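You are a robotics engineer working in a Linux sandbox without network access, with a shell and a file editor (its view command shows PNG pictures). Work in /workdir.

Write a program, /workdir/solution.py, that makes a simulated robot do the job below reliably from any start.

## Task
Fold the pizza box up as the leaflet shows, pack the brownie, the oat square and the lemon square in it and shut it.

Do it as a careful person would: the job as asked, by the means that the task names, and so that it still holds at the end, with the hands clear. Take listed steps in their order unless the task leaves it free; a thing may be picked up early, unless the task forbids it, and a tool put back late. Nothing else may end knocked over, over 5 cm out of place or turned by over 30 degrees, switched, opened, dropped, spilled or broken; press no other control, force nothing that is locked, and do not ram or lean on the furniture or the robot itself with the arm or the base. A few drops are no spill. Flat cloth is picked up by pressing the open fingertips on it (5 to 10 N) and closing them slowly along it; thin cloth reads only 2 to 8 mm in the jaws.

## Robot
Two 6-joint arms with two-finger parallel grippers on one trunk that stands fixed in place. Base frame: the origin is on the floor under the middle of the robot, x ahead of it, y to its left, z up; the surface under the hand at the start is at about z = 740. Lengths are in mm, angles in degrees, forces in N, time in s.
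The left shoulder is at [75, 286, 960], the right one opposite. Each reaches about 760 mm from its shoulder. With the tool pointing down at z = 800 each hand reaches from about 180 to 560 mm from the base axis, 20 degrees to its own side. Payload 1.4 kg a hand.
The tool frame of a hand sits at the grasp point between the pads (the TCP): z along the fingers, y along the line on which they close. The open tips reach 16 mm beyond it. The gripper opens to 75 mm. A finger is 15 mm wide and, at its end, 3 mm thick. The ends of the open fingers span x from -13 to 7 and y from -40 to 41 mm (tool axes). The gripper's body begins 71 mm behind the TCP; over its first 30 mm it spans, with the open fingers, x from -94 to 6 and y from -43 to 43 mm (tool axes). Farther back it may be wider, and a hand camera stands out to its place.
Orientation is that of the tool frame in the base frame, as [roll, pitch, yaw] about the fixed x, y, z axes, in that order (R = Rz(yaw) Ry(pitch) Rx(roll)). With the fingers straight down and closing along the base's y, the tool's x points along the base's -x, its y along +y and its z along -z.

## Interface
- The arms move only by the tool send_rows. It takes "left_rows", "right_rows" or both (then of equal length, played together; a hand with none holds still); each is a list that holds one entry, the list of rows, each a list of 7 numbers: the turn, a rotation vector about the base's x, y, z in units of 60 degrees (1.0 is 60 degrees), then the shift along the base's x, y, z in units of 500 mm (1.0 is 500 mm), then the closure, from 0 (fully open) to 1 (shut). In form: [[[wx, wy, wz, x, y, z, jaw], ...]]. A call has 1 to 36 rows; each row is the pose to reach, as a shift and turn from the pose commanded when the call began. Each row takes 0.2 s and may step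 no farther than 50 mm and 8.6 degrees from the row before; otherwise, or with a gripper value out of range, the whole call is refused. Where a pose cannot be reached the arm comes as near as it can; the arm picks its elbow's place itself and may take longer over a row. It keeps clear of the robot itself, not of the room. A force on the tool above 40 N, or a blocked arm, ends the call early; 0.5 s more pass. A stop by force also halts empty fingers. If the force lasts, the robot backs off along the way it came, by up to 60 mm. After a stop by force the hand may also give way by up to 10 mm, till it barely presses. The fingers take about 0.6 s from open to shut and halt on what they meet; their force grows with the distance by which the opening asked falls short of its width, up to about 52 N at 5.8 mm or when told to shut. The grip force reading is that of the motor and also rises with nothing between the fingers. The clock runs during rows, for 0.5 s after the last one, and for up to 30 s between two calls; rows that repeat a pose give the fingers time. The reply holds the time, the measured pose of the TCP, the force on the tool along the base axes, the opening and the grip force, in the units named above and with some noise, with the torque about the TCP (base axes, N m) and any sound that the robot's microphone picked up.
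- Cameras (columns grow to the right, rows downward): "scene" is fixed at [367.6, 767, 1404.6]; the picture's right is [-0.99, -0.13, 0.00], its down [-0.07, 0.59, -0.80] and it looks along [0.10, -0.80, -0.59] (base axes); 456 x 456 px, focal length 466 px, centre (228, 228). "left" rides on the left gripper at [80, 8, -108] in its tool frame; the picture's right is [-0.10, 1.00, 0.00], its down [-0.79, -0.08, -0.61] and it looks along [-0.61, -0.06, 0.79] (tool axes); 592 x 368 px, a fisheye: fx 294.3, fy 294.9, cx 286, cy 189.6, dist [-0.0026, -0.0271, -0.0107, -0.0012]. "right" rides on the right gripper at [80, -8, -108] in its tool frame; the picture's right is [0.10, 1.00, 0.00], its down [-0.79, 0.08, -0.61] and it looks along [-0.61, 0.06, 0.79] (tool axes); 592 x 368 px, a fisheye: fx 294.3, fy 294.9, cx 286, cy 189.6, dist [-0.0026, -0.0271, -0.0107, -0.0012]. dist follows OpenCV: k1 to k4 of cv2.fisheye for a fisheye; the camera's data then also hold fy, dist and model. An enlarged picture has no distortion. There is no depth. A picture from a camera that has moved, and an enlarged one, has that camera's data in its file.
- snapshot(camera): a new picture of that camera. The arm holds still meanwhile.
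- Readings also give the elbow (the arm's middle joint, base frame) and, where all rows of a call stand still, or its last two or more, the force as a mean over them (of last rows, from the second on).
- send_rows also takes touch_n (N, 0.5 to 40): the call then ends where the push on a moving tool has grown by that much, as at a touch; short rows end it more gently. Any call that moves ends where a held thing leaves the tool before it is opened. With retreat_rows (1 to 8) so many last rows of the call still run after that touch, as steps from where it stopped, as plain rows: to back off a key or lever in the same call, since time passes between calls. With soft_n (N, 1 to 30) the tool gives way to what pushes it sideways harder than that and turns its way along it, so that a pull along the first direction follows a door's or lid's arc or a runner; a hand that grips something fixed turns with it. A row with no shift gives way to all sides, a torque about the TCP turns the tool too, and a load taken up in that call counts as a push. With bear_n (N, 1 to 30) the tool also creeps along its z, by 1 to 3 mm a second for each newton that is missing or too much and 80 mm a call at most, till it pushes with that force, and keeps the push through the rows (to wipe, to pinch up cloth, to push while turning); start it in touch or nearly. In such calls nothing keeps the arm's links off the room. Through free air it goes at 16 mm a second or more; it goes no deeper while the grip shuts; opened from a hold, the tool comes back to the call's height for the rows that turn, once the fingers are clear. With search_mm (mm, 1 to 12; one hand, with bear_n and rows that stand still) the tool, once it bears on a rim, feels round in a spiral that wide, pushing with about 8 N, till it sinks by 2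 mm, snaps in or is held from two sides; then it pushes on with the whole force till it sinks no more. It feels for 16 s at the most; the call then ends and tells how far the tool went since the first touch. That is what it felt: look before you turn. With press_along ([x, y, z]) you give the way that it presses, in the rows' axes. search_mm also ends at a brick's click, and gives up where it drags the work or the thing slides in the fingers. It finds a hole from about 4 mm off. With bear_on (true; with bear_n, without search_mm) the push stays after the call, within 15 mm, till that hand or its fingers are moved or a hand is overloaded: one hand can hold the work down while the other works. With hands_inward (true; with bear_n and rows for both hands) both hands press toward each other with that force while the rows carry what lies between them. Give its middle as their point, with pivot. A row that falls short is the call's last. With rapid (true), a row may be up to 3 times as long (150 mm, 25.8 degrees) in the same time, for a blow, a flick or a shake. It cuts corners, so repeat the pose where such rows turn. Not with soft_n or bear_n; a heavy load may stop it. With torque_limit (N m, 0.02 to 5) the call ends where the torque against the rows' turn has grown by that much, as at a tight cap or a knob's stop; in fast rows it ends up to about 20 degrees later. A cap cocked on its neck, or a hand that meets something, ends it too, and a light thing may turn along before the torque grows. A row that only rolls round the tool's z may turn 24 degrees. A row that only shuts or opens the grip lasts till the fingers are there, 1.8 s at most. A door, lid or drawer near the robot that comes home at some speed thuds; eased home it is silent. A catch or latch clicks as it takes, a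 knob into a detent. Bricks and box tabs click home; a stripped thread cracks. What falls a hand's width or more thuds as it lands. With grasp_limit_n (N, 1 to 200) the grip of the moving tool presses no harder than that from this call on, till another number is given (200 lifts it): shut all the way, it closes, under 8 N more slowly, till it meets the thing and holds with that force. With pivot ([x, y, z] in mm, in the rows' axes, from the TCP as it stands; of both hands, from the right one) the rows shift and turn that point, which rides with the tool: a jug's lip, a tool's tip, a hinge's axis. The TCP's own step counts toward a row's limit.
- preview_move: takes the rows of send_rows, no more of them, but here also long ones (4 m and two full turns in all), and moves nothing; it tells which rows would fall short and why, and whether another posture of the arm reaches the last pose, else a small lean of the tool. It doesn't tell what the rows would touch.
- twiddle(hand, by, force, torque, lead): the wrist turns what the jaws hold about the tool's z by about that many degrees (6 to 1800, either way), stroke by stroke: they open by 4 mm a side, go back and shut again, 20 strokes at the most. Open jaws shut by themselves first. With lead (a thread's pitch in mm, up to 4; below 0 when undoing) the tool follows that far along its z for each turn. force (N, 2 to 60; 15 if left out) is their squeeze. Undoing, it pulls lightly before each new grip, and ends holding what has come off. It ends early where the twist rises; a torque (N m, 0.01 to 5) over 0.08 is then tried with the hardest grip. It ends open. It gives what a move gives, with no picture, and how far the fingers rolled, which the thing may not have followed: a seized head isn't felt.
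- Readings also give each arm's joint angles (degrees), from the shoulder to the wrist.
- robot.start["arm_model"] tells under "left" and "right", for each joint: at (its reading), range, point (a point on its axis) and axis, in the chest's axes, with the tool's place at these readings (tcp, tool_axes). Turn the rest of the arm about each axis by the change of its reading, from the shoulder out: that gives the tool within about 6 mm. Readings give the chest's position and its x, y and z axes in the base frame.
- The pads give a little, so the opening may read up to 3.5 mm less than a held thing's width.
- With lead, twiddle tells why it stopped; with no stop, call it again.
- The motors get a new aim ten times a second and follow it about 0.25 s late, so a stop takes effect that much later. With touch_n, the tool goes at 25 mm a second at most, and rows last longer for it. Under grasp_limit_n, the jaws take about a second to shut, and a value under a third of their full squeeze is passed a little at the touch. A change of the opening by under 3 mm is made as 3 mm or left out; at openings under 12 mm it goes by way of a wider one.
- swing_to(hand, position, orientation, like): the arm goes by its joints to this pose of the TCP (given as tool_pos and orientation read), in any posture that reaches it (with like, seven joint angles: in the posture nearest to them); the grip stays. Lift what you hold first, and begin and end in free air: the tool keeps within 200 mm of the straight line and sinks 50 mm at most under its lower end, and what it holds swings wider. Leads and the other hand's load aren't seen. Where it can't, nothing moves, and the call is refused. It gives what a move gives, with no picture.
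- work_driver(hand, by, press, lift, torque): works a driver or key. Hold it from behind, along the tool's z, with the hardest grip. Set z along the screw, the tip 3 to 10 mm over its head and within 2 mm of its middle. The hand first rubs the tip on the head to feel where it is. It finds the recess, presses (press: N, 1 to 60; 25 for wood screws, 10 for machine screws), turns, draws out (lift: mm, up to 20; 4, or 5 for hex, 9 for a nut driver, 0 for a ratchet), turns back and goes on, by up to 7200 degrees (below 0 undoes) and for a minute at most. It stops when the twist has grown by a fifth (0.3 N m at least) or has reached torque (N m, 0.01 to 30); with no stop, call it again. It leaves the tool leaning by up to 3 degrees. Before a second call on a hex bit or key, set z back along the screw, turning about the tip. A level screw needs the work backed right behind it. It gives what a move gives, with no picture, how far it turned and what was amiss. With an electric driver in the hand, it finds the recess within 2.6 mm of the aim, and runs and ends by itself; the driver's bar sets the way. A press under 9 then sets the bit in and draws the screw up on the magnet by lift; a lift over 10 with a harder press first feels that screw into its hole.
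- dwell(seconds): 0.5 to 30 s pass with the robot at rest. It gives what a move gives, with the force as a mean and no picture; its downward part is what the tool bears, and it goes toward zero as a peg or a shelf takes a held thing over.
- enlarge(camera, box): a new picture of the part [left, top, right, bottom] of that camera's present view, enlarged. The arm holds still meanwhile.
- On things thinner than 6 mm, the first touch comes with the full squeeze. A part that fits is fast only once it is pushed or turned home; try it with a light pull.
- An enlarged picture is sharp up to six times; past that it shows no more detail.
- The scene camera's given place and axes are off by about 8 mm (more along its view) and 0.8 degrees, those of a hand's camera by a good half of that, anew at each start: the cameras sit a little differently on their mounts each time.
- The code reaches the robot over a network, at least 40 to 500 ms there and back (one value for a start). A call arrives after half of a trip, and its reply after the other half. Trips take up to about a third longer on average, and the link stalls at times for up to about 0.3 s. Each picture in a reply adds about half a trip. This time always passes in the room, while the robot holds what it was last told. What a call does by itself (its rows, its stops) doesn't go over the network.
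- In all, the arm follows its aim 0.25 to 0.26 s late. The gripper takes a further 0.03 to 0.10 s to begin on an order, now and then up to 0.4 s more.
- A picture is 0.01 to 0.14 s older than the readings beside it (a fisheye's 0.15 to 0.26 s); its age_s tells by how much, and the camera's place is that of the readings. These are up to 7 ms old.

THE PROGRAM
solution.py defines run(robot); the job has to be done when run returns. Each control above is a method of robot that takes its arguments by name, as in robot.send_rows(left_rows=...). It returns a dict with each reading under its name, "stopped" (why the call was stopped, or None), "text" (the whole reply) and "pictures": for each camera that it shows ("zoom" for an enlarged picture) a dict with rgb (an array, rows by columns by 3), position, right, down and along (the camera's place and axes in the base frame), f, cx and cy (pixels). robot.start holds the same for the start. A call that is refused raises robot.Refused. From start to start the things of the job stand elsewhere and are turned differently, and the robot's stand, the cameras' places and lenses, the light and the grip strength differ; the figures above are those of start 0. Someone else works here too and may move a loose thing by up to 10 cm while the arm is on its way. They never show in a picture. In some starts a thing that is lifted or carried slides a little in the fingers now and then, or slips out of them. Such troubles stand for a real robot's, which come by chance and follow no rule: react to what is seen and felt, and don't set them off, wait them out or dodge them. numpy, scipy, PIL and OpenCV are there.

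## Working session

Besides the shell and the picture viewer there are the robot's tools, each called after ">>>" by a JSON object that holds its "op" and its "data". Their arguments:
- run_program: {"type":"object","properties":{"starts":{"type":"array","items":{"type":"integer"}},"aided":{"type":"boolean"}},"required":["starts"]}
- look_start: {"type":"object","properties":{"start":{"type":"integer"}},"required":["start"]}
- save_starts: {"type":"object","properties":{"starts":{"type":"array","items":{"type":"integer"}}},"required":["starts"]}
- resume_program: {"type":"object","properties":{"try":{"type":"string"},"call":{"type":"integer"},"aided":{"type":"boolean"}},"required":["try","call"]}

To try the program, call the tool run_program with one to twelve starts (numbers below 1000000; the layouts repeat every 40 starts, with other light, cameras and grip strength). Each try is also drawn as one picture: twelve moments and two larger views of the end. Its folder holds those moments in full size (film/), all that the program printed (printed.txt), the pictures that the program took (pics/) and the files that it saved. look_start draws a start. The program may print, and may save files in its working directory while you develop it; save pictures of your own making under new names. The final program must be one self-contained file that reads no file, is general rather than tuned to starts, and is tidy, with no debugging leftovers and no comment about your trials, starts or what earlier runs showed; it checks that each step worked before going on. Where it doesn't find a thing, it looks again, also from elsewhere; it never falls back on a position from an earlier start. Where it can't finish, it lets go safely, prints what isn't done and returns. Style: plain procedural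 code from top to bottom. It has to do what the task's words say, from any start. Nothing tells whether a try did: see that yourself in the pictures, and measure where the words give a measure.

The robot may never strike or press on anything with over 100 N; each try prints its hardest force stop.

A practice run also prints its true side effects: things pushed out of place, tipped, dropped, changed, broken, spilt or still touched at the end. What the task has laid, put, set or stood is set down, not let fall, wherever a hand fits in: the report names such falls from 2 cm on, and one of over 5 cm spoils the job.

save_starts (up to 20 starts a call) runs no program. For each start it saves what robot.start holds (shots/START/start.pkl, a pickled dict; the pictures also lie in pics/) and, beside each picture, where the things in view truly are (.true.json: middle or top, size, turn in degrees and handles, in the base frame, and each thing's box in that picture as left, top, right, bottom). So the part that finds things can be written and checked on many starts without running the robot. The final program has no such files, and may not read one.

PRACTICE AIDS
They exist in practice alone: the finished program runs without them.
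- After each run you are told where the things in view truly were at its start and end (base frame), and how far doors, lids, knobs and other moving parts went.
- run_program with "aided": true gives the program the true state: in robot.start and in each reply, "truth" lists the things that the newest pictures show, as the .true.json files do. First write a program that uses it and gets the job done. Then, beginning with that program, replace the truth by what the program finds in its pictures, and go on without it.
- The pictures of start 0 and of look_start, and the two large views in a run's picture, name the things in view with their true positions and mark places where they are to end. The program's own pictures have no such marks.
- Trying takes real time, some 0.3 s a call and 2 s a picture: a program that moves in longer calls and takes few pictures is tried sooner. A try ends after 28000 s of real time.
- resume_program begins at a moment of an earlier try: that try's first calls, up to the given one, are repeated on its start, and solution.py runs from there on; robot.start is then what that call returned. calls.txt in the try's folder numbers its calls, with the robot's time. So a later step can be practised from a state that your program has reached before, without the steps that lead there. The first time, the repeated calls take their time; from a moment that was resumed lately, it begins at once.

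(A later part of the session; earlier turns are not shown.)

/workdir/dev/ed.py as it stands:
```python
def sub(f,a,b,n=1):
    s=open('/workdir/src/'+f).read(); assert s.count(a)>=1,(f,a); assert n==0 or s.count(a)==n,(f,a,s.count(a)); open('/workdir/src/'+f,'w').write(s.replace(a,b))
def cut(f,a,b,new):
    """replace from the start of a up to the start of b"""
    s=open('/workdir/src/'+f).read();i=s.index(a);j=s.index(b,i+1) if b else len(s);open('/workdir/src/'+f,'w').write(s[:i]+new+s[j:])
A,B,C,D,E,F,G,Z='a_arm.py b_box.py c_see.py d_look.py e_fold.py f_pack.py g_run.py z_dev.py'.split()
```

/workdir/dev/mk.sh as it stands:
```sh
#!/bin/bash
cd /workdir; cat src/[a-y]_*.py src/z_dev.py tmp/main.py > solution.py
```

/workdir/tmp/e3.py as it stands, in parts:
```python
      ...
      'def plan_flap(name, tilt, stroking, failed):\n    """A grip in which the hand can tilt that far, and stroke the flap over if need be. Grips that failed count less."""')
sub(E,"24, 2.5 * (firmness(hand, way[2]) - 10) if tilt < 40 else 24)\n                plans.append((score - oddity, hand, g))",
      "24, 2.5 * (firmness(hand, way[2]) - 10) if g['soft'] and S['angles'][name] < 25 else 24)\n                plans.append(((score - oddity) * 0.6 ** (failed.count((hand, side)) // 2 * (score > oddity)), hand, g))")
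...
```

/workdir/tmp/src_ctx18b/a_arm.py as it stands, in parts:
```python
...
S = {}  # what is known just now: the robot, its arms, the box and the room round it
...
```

```bash
cd /workdir && wc -l src/*.py && cat src/e_fold.py
```

```text
   334 src/a_arm.py
   267 src/b_box.py
   286 src/c_see.py
   179 src/d_look.py
   524 src/e_fold.py
   425 src/f_pack.py
    47 src/g_run.py
   145 src/z_dev.py
  2207 total
# ---------------------------------------------------------------- shifting the box and holding it down

def on_table(points):
    """How far behind the table's front edge these points of the box are."""
    return from_box(points)[..., 0].min() - S['edge']


def slide(places, low):
    """Poses in the box frame of a hand that slides the box through these places."""
    return [pose(to_box(c + R @ low['p']), S['place'][1].T @ R @ low['R'], low['w'], F=low['F']) for c, R in places]


def raised_sides():
    return [s for s, name in SIDE.items() if S['angles'][name + ' side'] > 50]


def drag_grips():
    """Ways to take hold of the box, each with its drawback: by a side wall, or by pressing on it while it is flat."""
    grips = []
    for s, y, tilt, spin in product(raised_sides(), (0, -30, 30), (0, 15, -15, 30, -30), (90, 270)):
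        angle = S['angles'][SIDE[s] + ' side']
        grips.append((abs(tilt) / 5 + abs(y) / 15, pose([s * (76.5 + 27 * cosd(angle)), y, 1.5 + 27 * sind(angle)],
                      turn(Y_AXIS, s * (90 - angle)) @ leaning(tilt, 0, spin), 0, F=-2 * UP)))
    return grips or [(abs(pitch) / 5 + abs(y - 70) / 15, pose([0, y, 3], turn(UP, spin) @ turn(Y_AXIS, pitch) @ DOWN, 66, F=-12 * UP))
                     for y, pitch, spin in product((20, 70, 170), (0, 20, -20), range(0, 360, 30))]


def drag(target):
    """Slide the box to a place, or part of the way there."""
    here = spot_of(S['place'])
    for part in (1, 0.5, 0.25):
        stops, plans = [placed(*(here + (target - here) * t)) for t in np.linspace(0, part, 4)], []
        for hand, (drawback, grip) in product(HANDS, drag_grips()):
            way = slide(stops, grip)
            above = [shifted(k, -55 * k['R'][:, 2], F=0 * UP, w=max(k['w'], 30)) for k in (way[0], way[-1])]
            score = min(merit(hand, way + above)[0], on_table([k['p'] for k in way]) + 25 - 0.8 * grip['w'], 30)
            if score > 0:
                score = min(score, merit(hand, [above[0], way[0]], [SIDE[s] + ' side' for s in raised_sides()])[0])
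            plans.append((score - drawback, hand, way, above))
        score, hand, way, above = best_of(plans)
        if score > 5:
            break
    if score < -5:
        raise Setback('the box cannot be dragged')
    first, last, wide = way[0], way[-1], above[0]['w']
    pull = np.zeros(3) if raised_sides() else 5 * (last['p'] - first['p']) / max(norm(last['p'] - first['p']), 8)
    park(OTHER[hand])
    approach(hand, above[0])
    work(hand, [shifted(first, -10 * first['R'][:, 2], F=0 * UP, w=wide), dict(first, F=0 * UP, w=wide), dict(first, n=5)],
         grasp_limit_n=200)
    if raised_sides() and not 1 < opening(hand) < 7:
        raise Setback('the side wall is not in the jaws')
    work(hand, [dict(k, F=k['F'] + pull) for k in way], step=10, swing=2)
    work(hand, [dict(last, n=2), dict(last, F=0 * UP, w=wide, n=4), above[1]])
    S['place'] = stops[-1]


def free_places(ideal):
    """Where the box is, and where it can be slid without touching anything, nearest to the ideal place first."""
    here, P = spot_of(S['place']), card_points(S['angles'])[::4]
    turns = np.arange(-24, 25, 12) + ideal[2] if raised_sides() else here[2:]
    spots = np.array(list(product(np.arange(-60, 91, 15) + ideal[0], np.arange(-120, 121, 15) + ideal[1], turns)))
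    spots = np.vstack([here, spots[np.abs(spots - here).max(1) > 8]])
    gaps = []
    for t in np.linspace(0, 1, 6):
        at = here + t * (spots - here)
        Q = P[:, :2] @ inverse(turn(UP, at[:, 2]))[:, :2, :2] + at[:, None, :2]
        things = [on_map(distances, Q) + 99 * (TABLE + P[:, 2] > top + 8) for distances, top in S['things']]
        gaps.append(np.minimum(np.min(things + [Q[..., 0] - 136], (0, 2)), at[:, 0] + 40 - S['edge']))
    free = (np.min(gaps, 0) >= min(gaps[0][0] - 2, 8)) & (gaps[-1] >= 14)
    free[0] = gaps[0][0] > 2 or not free.any()
    cost = norm((spots - ideal) * [1, 0.5, 2.2]) * (np.arange(len(spots)) > 0) - (np.arange(len(spots)) == 0)
    return spots[free][cost[free].argsort()]


def arrange(ideal, planner, *arguments):
    """Plan a step, after sliding the box to a place that suits it, if need be."""
    for enough in (13, 8, 6, 4, 2, None):
        place, plans = S['place'], []
        for spot in free_places(np.array(ideal, float))[:60] if enough else [spot_of(place)]:
            S['place'] = placed(*spot)
            here = norm(spot - spot_of(place)) < 1
            plan = planner(*arguments)
            plans.append((plan[0] + 4 * here, here, spot, plan))
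            if plan[0] > (enough or 0 if here else 17 - len(plans) / 5):
                break
        S['place'] = place
        _, here, spot, plan = best_of(plans)
        if plan[0] < (enough or 0) - 5 and len(plans) > 1:
            here, spot = False, plans[1][2]
        if here and plan[0] > 0:
            return plan[1:]
        if here:
            break
        attempt(drag, spot)
        look()
    raise Unfinished('the arms do not reach the box')


def holds(hand, spots, press, turns=LEANS):
    """Ways to press on the box with shut fingers at one of the spots: score, spot, turn and balls."""
    turns, spots = np.tile(turns, (len(spots), 1, 1)), np.repeat(spots, len(turns), 0)
    c, R = from_box(spots), S['place'][1] @ turns
    Q, margin = backward(hand, c - R @ TIP, R)
    usable = (margin > 6) & ((c[:, 0] > S['edge'] + 15) | (press == 0))
    spots, turns, c, Q, margin = (v[usable] for v in (spots, turns, c, Q, margin))
    B, aimed = balls(hand, Q, 0), aimed_balls(hand, Q, 0, overshoot(hand, Q, c, -press * UP))
    score = np.min([(margin - 3) * 3, room(B) * 2, off_body(hand, aimed) * 2], 0)
    for lift in (0, 25, 50):
        score[score > 10] = np.minimum(score[score > 10], 3 * off_card(B[score > 10] + lift * UP))
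    return [v[score > 10] for v in (score, spots, turns, B, aimed)]


def best_hold(options, other):
    """The hold that keeps best clear of the other arm."""
    score, spots, turns, B, aimed = options
    if other is None or not len(score):
        return -99, None
    gap = np.minimum(apart(B, other), apart(aimed, other)) - 15
    total = np.minimum(np.minimum(score, gap), 36) + 0.02 * (np.minimum(score, 60) + np.minimum(gap, 60))
    return total.max(), pose(spots[total.argmax()], turns[total.argmax()], 0)


def hold_down(hand, hold, press):
    park(OTHER[hand])
    approach(hand, shifted(hold, 65 * UP))
    work(hand, [shifted(hold, 10 * UP), hold, dict(hold, F=-press * UP)], grasp_limit_n=20)


def range_of(name, low, high, step=2):
    return [{name: angle} for angle in range(low, high + 1, step)]


# ---------------------------------------------------------------- sides, wings and the lid's flap

# Each of them: the middle of its crease, its length, the least and the best angle for it to rest at, and its last fold.
FLAPS = {'left side': ((-76.5, 0), 45.4, 85, 87.5, 168), 'right side': ((76.5, 0), 45.4, 85, 87.5, 168),
         'left lid wing': ((-72, 215), 37.8, 48, 57, 115), 'right lid wing': ((72, 215), 37.8, 48, 57, 115),
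         'lid flap': ((0, 280.4), 38.1, 89, 103, 173)}


def flap_grip(name, side, pitch, shift):
    """How a hand stands astride a flap: `side` tells which finger is the inner one."""
    inward = -np.array([*PANELS[name][2], 0.0])
    R = np.array([np.cross(inward * side, -UP), inward * side, -UP]).T @ turn(Y_AXIS, pitch)
    return dict(crease=np.array([*FLAPS[name][0], 1.5]) + shift * np.cross(UP, inward), inward=inward,
                length=FLAPS[name][1], side=side, R=R, heel=-4 * np.sign(pitch), soft='lid' in name,
                narrowest=22 * ('wing' in name))


def astride(g, a, z, tilt, span, w, press=0, along=0, finger=1, n=0):
    """The inner fingertip (finger -1: the outer) a inside the crease and z over it; a tilt lifts the outer one."""
    return pose(g['crease'] + a * g['inward'] + z * UP, turn(np.cross(UP, g['inward']), tilt) @ g['R'], w,
                (g['heel'], finger * g['side'] * (span / 2 + 1), 14), along * g['inward'] - press * UP, n)


def ratchet(hand, g, start, slope, squeeze):
    """With one finger on the crease, take the flap's edge on the other and tilt it up, a little more each time."""
    L, wide = g['length'], g['length'] + 13
    tilts = [tilt for tilt in (32, 45, 48, 51, 54, 57) if tilt < 40 or merit(hand, [astride(g, 6, 1.5, tilt, L, L, 17)])[0] > 0]
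    tilts = (tilts[:3] + tilts[3:][-1:] * g['soft'])[sum(start > angle for angle in (12, 20, 30)):] or tilts[-1:]
    both = astride(g, 6 - wide / 2, 0, -3.4, wide, wide, 18, finger=0)
    approach(hand, astride(g, 7, 60, 6, wide, wide))
    work(hand, [astride(g, 7, 12, -3.4, wide, wide), dict(both, F=0 * UP, n=2), both], wait=1, grasp_limit_n=20)
    felt = rotvec(S['place'][1].T @ forward(hand, true_joints(hand))[1] @ both['R'].T) @ np.cross(UP, g['inward'])
    level = np.clip(np.degrees(felt), -4, 4) - slope
    work(hand, [astride(g, 7, 1.5, level, wide, wide, 17, 2, n=2), astride(g, 1 + 6 * (start > 30), 1.5, level, L, L - 1, 17, 1, n=4)], wait=1)
    for tilt in tilts:
        a = 3 if tilt < 50 else 8
        work(hand, [astride(g, a - 1, 1.5, level, L, g['narrowest'], 17, 2)], wait=5, grasp_limit_n=squeeze)
        span = opening(hand)
        work(hand, [astride(g, a, 1.5, tilt, span, g['narrowest'], 17, 2 * (tilt < 40))], swing=5)
        slipped = opening(hand) < max(span - 9, 0.63 * L)
        work(hand, [astride(g, a, 1.5, tilt, wide, wide, 17, n=3)])
        if slipped or tilt == tilts[-1]:
            break
        work(hand, [astride(g, 3 + 5 * (tilt > 46), 1.5, level, wide, wide, 17)])
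    work(hand, [astride(g, a, 1.5, tilt - 10, wide, wide, 5), astride(g, 15, 10, 10, wide, wide),
                astride(g, 25, 20, 2, 75, 75, n=3), astride(g, 25, 60, 2, 75, 75)])


def stroke_way(g, start, end, press=17, top=42):
    """Fold a raised flap over with the outer finger while the inner one holds the box down.

    The ways: lifting the flap's edge on the pad, folding it on once the edge can slide there, and going back.
    """
    L = g['length']
    a = min(68 - L * cosd(start), L + 11)

    def point(angle, r):
        return np.array([-r * cosd(angle) - 1.5 * sind(angle), r * sind(angle) - 1.5 * cosd(angle)])

    def polar(v):
        return norm(v), np.degrees(np.arctan2(v[1], -v[0]))

    last = min(end, 90 + top)
    (d0, e0), (d1, e1) = polar(point(start, L) - [a, 1.5]), polar(point(last, L) - [a, 1.5])
    first_depth, last_depth = d0 * sind(e0 - 2), max(8, d1 * sind(e1 - top))
    lift, fold = [astride(g, a, 55, 2, 75, 75), astride(g, a, 10, 2, 75, 75), astride(g, a, 1.5, 2, 75, 75, n=2),
                  astride(g, a, 1.5, 2, 75, 75, press)], []
    for t in np.linspace(0, 1, int((last - start) / 6) + 1):
        angle, depth = start + t * (last - start), first_depth + t * (last_depth - first_depth)
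        d, e = polar(point(angle, L) - [a, 1.5])
        w, tilt = np.sqrt(d * d - depth * depth) - 1, min(top, e - np.degrees(np.arcsin(depth / d)))
        (lift if angle - tilt < 64 else fold).append(astride(g, a, 1.5, tilt, w, w, press, 3))
    for i, angle in enumerate(np.linspace(last, end, int((end - last) / 4) + 1)[1:]):
        tip = point(angle, L - last_depth)
        d, e = polar(tip - [a, 3])
        w, tilt = d - 2, min(top, e)
        fold.append(astride(g, *tip, tilt, w, w, press + min(5, (angle - last) / 1.5), 7 * (180 - angle) / 45, -1, 1 if i else 3))
    back = [astride(g, a, 1.5, b, v, v, 12, n=1) for b, v in np.linspace([tilt, w], [top, 75], 7)]
    return lift, fold, ([astride(g, a, 1.5, tilt, w, w, 12)] + back[1:]
                        + [astride(g, a, 1.5, top, 75, 75), astride(g, a, 45, top - 10, 75, 75)])


def stroke(hand, g, start, end, press, dwell=0):
    lift, fold, back = stroke_way(g, start, end, press)
    approach(hand, lift[0])
    work(hand, lift[1:], swing=5, grasp_limit_n=8 if g['soft'] else 11)
    work(hand, fold, wait=1 + int(5 * dwell), swing=3, grasp_limit_n=30)
    work(hand, back)


def firmness(hand, waypoint):
    """How hard the arm can press there, before its joints give way too far."""
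    Q, point = backward(hand, *tool_poses(on_box([waypoint])))[0], from_box([waypoint['p']])
    return norm(overshoot(hand, Q, point, -30 * UP))[0] / norm(overshoot(hand, Q, point, -UP))[0]


def plan_flap(name, tilt, stroking, failed):
    """A grip in which the hand can tilt that far, and stroke the flap over if need be. Grips that failed count less."""
    plans, (L, _, _, end) = [(-99,)], FLAPS[name][1:]
    for pitch, shift, side in product((0, 12, -12, 24, -24), (0, -14, 14, -25, 25), (1, -1)):
        oddity = abs(pitch) / 3 + abs(shift) / 9
        if 24 - oddity > best_of(plans)[0]:
            g = flap_grip(name, side, pitch, shift)
            lift, fold, back = stroke_way(g, 70, end)
            way = [astride(g, 7, 60, 6, L + 13, L + 13), astride(g, 7, 1.5, -5, L + 13, L + 13, 17),
                   astride(g, 6, 1.5, tilt, L, L, 17)] + ((lift + fold)[::-4] + back[-3::2]) * int(stroking)
            for hand in HANDS:
                score, B = merit(hand, way)
                if score > 0:
                    score = min(score, 1.4 * off_card(B[:, 0], descendants([name])).min(), on_table([k['p'] for k in way]) - 15,
                                24, 2.5 * (firmness(hand, way[2]) - 10) if g['soft'] and S['angles'][name] < 25 else 24)
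                plans.append(((score - oddity) * 0.6 ** (failed.count((hand, side)) // 2 * (score > oddity)), hand, g))
    return best_of(plans)


def fold_flap(name, ideal):
    """Fold a flap beyond its angle, in stages, until it springs back to that angle. A fold that is held sets further."""
    (least, best, end), grips = FLAPS[name][2:], cycle([(3.8, 10), (3.2, 13), (4.6, 10), (3.8, 8), (5.2, 13)])
    wing, soft, ears, press, failed = 'wing' in name, 'lid' in name, descendants([name])[1:], 17, []
    for n in range(14):
        start = S['angles'][name]
        stroking = start >= (30 if not soft else 47 if n % 3 else 41)
        hand, g = arrange(ideal, plan_flap, name, 32 if wing and start < 8 else 48 + 3 * soft, stroking or not wing, failed)
        park(OTHER[hand])
        if not stroking:
            attempt(ratchet, hand, g, start, *next(grips))
        elif start < 66 and end > 140:
            attempt(stroke, hand, g, start, 115 if start < 50 else 140, press)
        elif attempt(stroke, hand, g, start, min(end, 175), press, np.clip((best - max(start + 1.5, 85.6)) / 0.7, 0, 10)):
            end += 2
        else:
            press = max(press - 1.5, 14)
        over = np.clip(min(start + 22, best) + 22, 55, 122)
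        look([range_of(name, -4, min(int(start) + 74, 110 if soft else 96))] + [range_of(ear, -30, 0, 10) for ear in ears * int(start > 50)],
             [cosd(over) * np.array([*PANELS[name][2], 0]) + sind(over) * UP])
        if S['angles'][name] > least - max(n - 6, 0):
            return
        if not stroking and S['angles'][name] < start + 5:
            failed.append((hand, g['side']))
    raise Unfinished('the %s does not stay folded' % name)


# ---------------------------------------------------------------- the ears

def ear_name(sx, sy):
    return SIDE[sx] + (' front ear' if sy < 0 else ' back ear')


def push_way(sx, twist, slant):
    """Push a front ear square with the shut fingers, which turn along by `twist`; and the way back.

    The tips lead, low down and rising, so that the side wall is not pushed over and the ear's corner clears the creases.
    """
    lean, start = cosd(S['angles'][SIDE[sx] + ' side']), min(S['angles'][ear_name(sx, -1)], 0) - 22

    def at(e, up=0, push=1):
        out, ahead = np.array([-sx * sind(e), -cosd(e), 0]), np.array([-sx * cosd(e), sind(e), 0])
        spin = np.clip(e, min(twist, 45), twist)
        R = turn(np.cross(ahead, UP), 12 + slant * max(sind(e - spin), 0)) @ leaning(0, 0, 90 - sx * spin)
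        hinge = np.array([sx * (76.5 + 15 * lean), -78.25, np.interp(e, [0, 30, 105], [11, 14, 27]) + 42 * lean * max(sind(e), 0)])
        return pose(hinge + 44 * out - np.interp(e - spin, [-50, 0, 30, 60], [9, 5, 8, 13]) * ahead + up * UP, R, 0,
                    F=push * np.interp(e, [0, 20, 100], [0, 1, 2.6]) * ahead)

    return [at(start, 55), at(start)] + [at(e) for e in np.arange(100, start, -9)[::-1]] + [
        at(80, 0, 0), at(55, 0, 0), at(30, 0, 0), at(30, 50, 0)]


def ear_way(sx, sy, start, pitch, end):
    """Sweep an ear round with the inner finger and pinch it against its side wall; and how to let it go."""
    def at(e, up=0):
        z = np.interp(e, [25, 100, 140], [13, 26, 23])
        edge = 7 + (43 - z) * np.tan(np.radians(pitch)) if sy > 0 else 6 + (41 - z) * np.tan(np.radians(41 - pitch))
        lean = cosd(S['angles'][SIDE[sx] + ' side']) * np.interp(e, [98, 124], [1, -0.2])
        r, wall = np.interp(e, [20, 70, 110, 150], [43, 37, 37, 43]), 76.5 + 30 * lean
        inner = wall - r * sind(e) + 1.5 * cosd(e) + 5 * np.clip(3 * cosd(e), 0, 1)
        w = max(wall + 1.5 + np.interp(e, [98, 124], [18, 0]) - inner, 13)
        push = np.interp(e, [start + 16, start + 50, 110, 135], [0, 2, 2.5, 0]) * np.array([-sx * cosd(e), -sy * sind(e), 0])
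        y = 78.25 + r * cosd(e) + 1.5 * sind(e) + edge
        return pose([sx * (inner + w / 2), sy * y, z + r * lean * max(sind(e), 0) + up],
                    leaning(pitch, sx * np.interp(e, [25, 75], [12, 0]), 90), w, F=push)

    start = min(start - 16 - 8 * (start < 16), 55)
    sweep = [at(start, 52), at(start)] + [at(e) for e in np.arange(end, start, -8)[::-1]]
    outer, side = sweep[-1]['p'] + [6.5 * sx, 0, 0], np.sign(sx * sweep[-1]['R'][0, 1])
    return sweep, [pose(outer + [sx * out, 0, up], leaning(pitch, sx * (w - 13) / 5, 90), w, (0, side * w / 2, 14), n=n)
                   for w, out, up, n in [(w, 0, 0, 1) for w in range(20, 64, 7)] + [(68, 2, 0, 2), (68, 2, 45, 0)]]


def plan_ear(sx, sy):
    spots = [(-sx * x, -sy * y, 3) for x, y in product((0, 20, 38), (45, 68) if sy < 0 else (45, 108))]
    start, plans = S['angles'][ear_name(sx, sy)], [(-99,)]
    pushes = [(push_way(sx, twist, slant), (80 - twist) / 12 + (12 - slant) / 5)
              for twist, slant in product((80, 60, 45, 32), (12, 0))] if sy < 0 and start < 35 else []
    for hand in HANDS:
        own = [(*merit(hand, sweep[::2] + release[-2:]), pitch) for pitch in (0, 10, 20)
               for sweep, release in [ear_way(sx, sy, 40 if pushes else start, pitch, 166)]]
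        if best_of(own)[0] > max(best_of(plans)[0], 0):
            options, first = holds(OTHER[hand], spots, 22), [(99, [], [])]
            if pushes:
                first = [(min(score, 36) - oddity, B, way) for way, oddity in pushes for score, B in [merit(hand, way[::3])]]
            ease, before, push = best_of(first)
            for score, B, pitch in own:
                if min(ease, score) > 0:
                    clear, hold = best_hold(options, np.array([*before, *B]))
                    plans.append((min(min(score, 36) - (pitch / 10 if sy > 0 else (20 - pitch) / 8), clear, ease),
                                  hand, push, pitch, hold))
    return best_of(plans)


def sweep_ear(sx, sy, end, hand, push, pitch, hold):
    hold_down(OTHER[hand], hold, 22)
    sweep, release = ear_way(sx, sy, 40 if push else S['angles'][ear_name(sx, sy)], pitch, end)
    approach(hand, (push + sweep)[0])
    if push:
        work(hand, push[1:-4])
        work(hand, push[-4:])
    work(hand, sweep[not push:-5], grasp_limit_n=200)
    work(hand, sweep[-5:], wait=1 + 18 * (sy > 0))  # a back ear that stands out would jam the back wall
    work(hand, release)
    park(hand)
    lift_off(OTHER[hand])


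def fold_ear(sx, sy, ideal):
    name = ear_name(sx, sy)
    for end in (166, 168, 170, 172, 172):
        attempt(sweep_ear, sx, sy, end, *arrange(ideal, plan_ear, sx, sy))
        look([range_of(name, -30, 110), range_of(SIDE[sx] + ' side', 60, 94), range_of(name, -30, 110)],
             [(-0.27 * sx, -0.27 * sy, 0.92)])
        if S['angles'][name] > 82:
            return
    raise Unfinished('the %s does not stay folded' % name)


# ---------------------------------------------------------------- the front wall

FRONT = [{'front wall': a, 'wall top': min(share * b, 52), 'inner wall': b - min(share * b, 52)}
         for a in range(0, 67, 3) for b in range(0, 131, 5) for share in (0.4, 0.9)[:1 + (b > 20)] if b < 3 * a - 30 or b < 6]
FRONT.append({name: LATCHED[name] for name in FRONT[0]})


def tip_way(sx, lean, cam, angle=45):
    """Clamp a side wall, tip the tray onto its front strip, so that the table bends that, and set it down."""
    R = leaning(-lean, 0, 90 * cam)
    grip, hinge = np.array([78 * sx, -15, 20]), np.array([0, -81.6, 0])

    def at(a, press):
        return pose(hinge + turn(X_AXIS, a) @ (grip - hinge), turn(X_AXIS, a) @ R, 0, F=-press * UP)

    up = [at(a, 4) for a in np.linspace(0, angle, 7)[1:]]
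    return ([pose(grip + 65 * UP, R, 45), pose(grip, R, 45), pose(grip, R, 0, n=5)], up,
            up[-2::-1] + [at(0, 0), pose(grip, R, 35, n=3), pose(grip + 65 * UP, R, 35)])


def plan_tip():
    plans = []
    for hand, sx, lean, cam in product(HANDS, SIDE, (5, 12, 18), (1, -1)):
        ways = tip_way(sx, lean, cam)
        score = min(merit(hand, ways[0] + ways[1])[0], on_table([0, -115, 0]), 30)
        plans.append((score - abs(lean - 15) / 5 - 4 * (cam < 0), hand, ways))
    return best_of(plans)


def tip_tray(hand, ways):
    park(OTHER[hand])
    approach(hand, ways[0][0])
    work(hand, ways[0][1:], grasp_limit_n=200)
    if not 1 < opening(hand) < 6:
        raise Setback('the side wall is not in the jaws')
    work(hand, ways[1], swing=4)
    work(hand, ways[2], swing=4)


def strip_point(front, top, r):
    """(y, z) on the outer face of the inner wall, r from its crease, with the front wall and the top folded so far."""
    def along(a):
        return np.array([-cosd(a), sind(a)])

    return [-81.6, 1.5] + 47 * along(front) + 6.7 * along(front + top / 2) + r * along(front + top) + 1.5 * along(front + top - 90)


def roll_way(pitch, x, tilt):
    """For the right hand: raise the front strip, push it up and over the ears, and fold the inner wall down."""
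    R, front = leaning(0, pitch), S['angles']['front wall']
    top = S['angles']['wall top'] + S['angles']['inner wall']

    def at(y, z, w, finger, F=(0, 0), n=0, tilt=0):
        return pose([x, y, z], turn(X_AXIS, tilt) @ R, w, (4, -finger * w / 2, 14), (0, *F), n)

    def against(a, b):
        return strip_point(a, b, 46) - [0, 14] if a + b < 90 else strip_point(a, b, 32)

    rise = []
    if front < 32:
        y, z = against(front, top)
        rise = [at(y - 12, z + 55, 70, -1), at(y - 12, max(z, 4), 70, -1), at(y, max(z, 4), 70, -1, (2.5, 0))]
        for a in np.linspace(front, 86, 9)[1:]:
            rise.append(at(*against(a, top + 0.35 * (a - front)), np.interp(a, [25, 60], [70, 45]), -1,
                           (np.interp(a, [20, 90], [3, 3.5]), np.interp(a, [20, 70], [1.5, 0]))))
        rise += [at(*against(65, 18), 45, -1), at(*against(42, 6), 45, -1), at(*against(42, 6) + [0, 55], 45, -1)]
        front, top = 42, 6
    arc = []
    if front + top < 128:
        last = max(top, 24)
        over = [at(*against(front, top) + [-14, 55], 4, 1, n=4), at(*against(front, top) + [-14, 0], 4, 1)]
        over += [at(*against(front + t * (86 - front), top + t * (last - top)) - [5, 0], w, 1, (f, 0))
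                 for t, w, f in ((0.27, 8, 1), (0.54, 24, 2), (0.79, 40, 3), (1, 56, 4))]
        arc = [at(*strip_point(np.interp(b, [60, 100], [88, 82]), b, 32) - [4 * cosd(b), 0], 62, 1,
                  np.array([cosd(b - 8), -sind(b - 8)]) * (4.5 + b / 22)) for b in range(15, 111, 5)]
    else:
        y, z = strip_point(front, 0, -13)
        over = [at(y - 14, z + 70, 70, -1, tilt=tilt), at(y - 14, z, 70, -1, tilt=tilt)]
        over += [at(*strip_point(a, 0, -13), 66, -1, ((a - front) / 7, 0), tilt=tilt) for a in np.linspace(front, 88, 4)]
        over += [at(-84, 42, 46, -1, (5, 0), tilt=tilt - 5), at(-84, 42, 46, -1, (4, 0), tilt=14)]
    down = [at(*strip_point(np.interp(b, [100, 148], [82 if arc else 90, 90]), b, 32), min(w, over[-1]['w']),
               1, (-g, -f), 2) for b, w, g, f in
            ((112, 62, 2, 9), (124, 56, 3, 9), (136, 42, 2, 8), (148, 30, 0, 7), (160, 21, 0, 5), (172, 14, 0, 4), (180, 8, 0, 3))]
    return rise + over, arc, down


def plan_roll():
    plans, bent = [(-99,)], sum(map(S['angles'].get, FRONT[0])) >= 128
    for s, hand in SIDE.items():
        own = []
        for pitch, x, tilt in product((10, 22, 35), (10, 35), (35, 24, 16) if bent else [35]):
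            over, arc, down = ways = [sided(s, way) for way in roll_way(pitch, x, tilt)]
            own.append((*merit(hand, over + arc[::4] + down), ways, (35 - pitch) / 10 + (35 - x) / 20 + (35 - tilt) / 3))
        if best_of(own)[0] > best_of(plans)[0]:
            floor = holds(OTHER[hand], [(x * s, y, 3) for x in (-35, -20, 0, 20) for y in (10, 30, 50)], 20)
            wall = holds(OTHER[hand], [(-48 * s, -75.5, 66)], 30, LEANS[(abs(LEANS[:, 0, 1]) > 0.8) & (LEANS[:, 2, 2] < -0.85)])
            for score, B, ways, oddity in own:
                if score > 0:
                    (clear, hold), (free, seat) = best_hold(floor, B[-18::2]), best_hold(wall, B[-1:])
                    plans.append((min(score, clear, free + 4, 30) - oddity, hand, ways, hold, seat))
    return best_of(plans)


def bend_strip(hand, arc):
    """Lead the strip along its arc, harder where it stays behind. A finger that ran ahead of it would slide down it."""
    more, before = 1, -9
    while arc:
        gaps = norm([k['p'] for k in arc] - to_box(touching(hand)))
        at = max(gaps.argmin(), before)
        if at >= len(arc) - 4:
            return
        more, before = more + 0.2 * (at <= before), at
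        if more > 2.1 or gaps[at] > 24:
            raise Setback('the inner wall does not bend over')
        work(hand, [dict(arc[at + 3], F=more * arc[at + 3]['F'], n=2)])


def roll_over(hand, ways, hold, seat):
    """Roll the inner wall over the ears, pinch the double wall and press it down till its tabs click home."""
    holder, (over, arc, down), clicks = OTHER[hand], ways, S['clicks']
    hold_down(holder, hold, 20)
    approach(hand, over[0])
    work(hand, over[1:], grasp_limit_n=200)
    bend_strip(hand, arc)
    work(hand, down)
    work(hand, [dict(down[-1], w=0, n=6)], grasp_limit_n=8)
    if not 7 < opening(hand) < 14:
        raise Setback('the inner wall is not down')
    lift_off(holder)
    travel(holder, on_box([shifted(seat, 30 * UP)])[0])
    seat = shifted(seat, -14 * UP)
    with suppress(Setback):
        work(holder, [seat] + [dict(seat, F=-press * UP, n=3) for press in (8, 15, 22, 29)], wait=5)
        for w, press in ((0, 15), (16, 0)):
            if S['clicks'] < clicks + 2:
                work(hand, [dict(down[-1], w=w, F=-press * UP, n=5)], wait=8)
    lift_off(holder, 50)
    park(holder)
    lift_off(hand, w=35)


def fold_front(ideal):
    clicks, seated = S['clicks'], 0
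    for _ in range(9):
        if S['angles']['front wall'] < 9:
            attempt(tip_tray, *arrange(ideal, plan_tip))
        else:
            seated += attempt(roll_over, *arrange(ideal, plan_roll))
        if S['clicks'] >= clicks + 2:
            S['angles'].update(LATCHED)
            return look()
        look([FRONT], slanted(32, (0, 180)))
        if seated > 3 and S['angles']['inner wall'] == LATCHED['inner wall']:
            return
    raise Unfinished('the front wall does not lock')
```

```bash
cd /workdir && cat > tmp/e4.py <<'E'
exec(open('dev/ed.py').read())
sub(E, "if g['soft'] and S['angles'][name] < 25 else 24)", "if tilt < 40 else 24)")
E
python3 tmp/e4.py; bash dev/mk.sh; grep -n "firmness" src/*.py; (time timeout 500 python3 dev/dry.py -v 4-7 104 109 138 2>&1 | cut -c1-200 | tail -90)
```

```text
src/e_fold.py:224:def firmness(hand, waypoint):
src/e_fold.py:244:                                24, 2.5 * (firmness(hand, way[2]) - 10) if tilt < 40 else 24)
[104] 378,63,-122 e164 |4 drag>242,140,-90 flap('right lid wing', 32, False, []):l20/n4 flap('right lid wing', 51, False, []):l21/n2 drag>257,140,-102 flap('left lid wing', 32, False, []):l21/n10 flap
[109] 326,95,-100 e164 |4 drag>242,140,-90 flap('right lid wing', 32, False, []):l20/n4 flap('right lid wing', 51, False, []):l21/n2 drag>257,140,-102 flap('left lid wing', 32, False, []):l17/n10 flap
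[138] 446,228,-88 e276 |4 drag>256,228,-90 flap('right lid wing', 32, False, []):l24/n4 flap('right lid wing', 51, False, []):l21/n2 flap('left lid wing', 32, False, []):l24/n2 flap('left lid wing', 5
real	2m0.426s
user	1m57.395s
sys	0m2.545s
```

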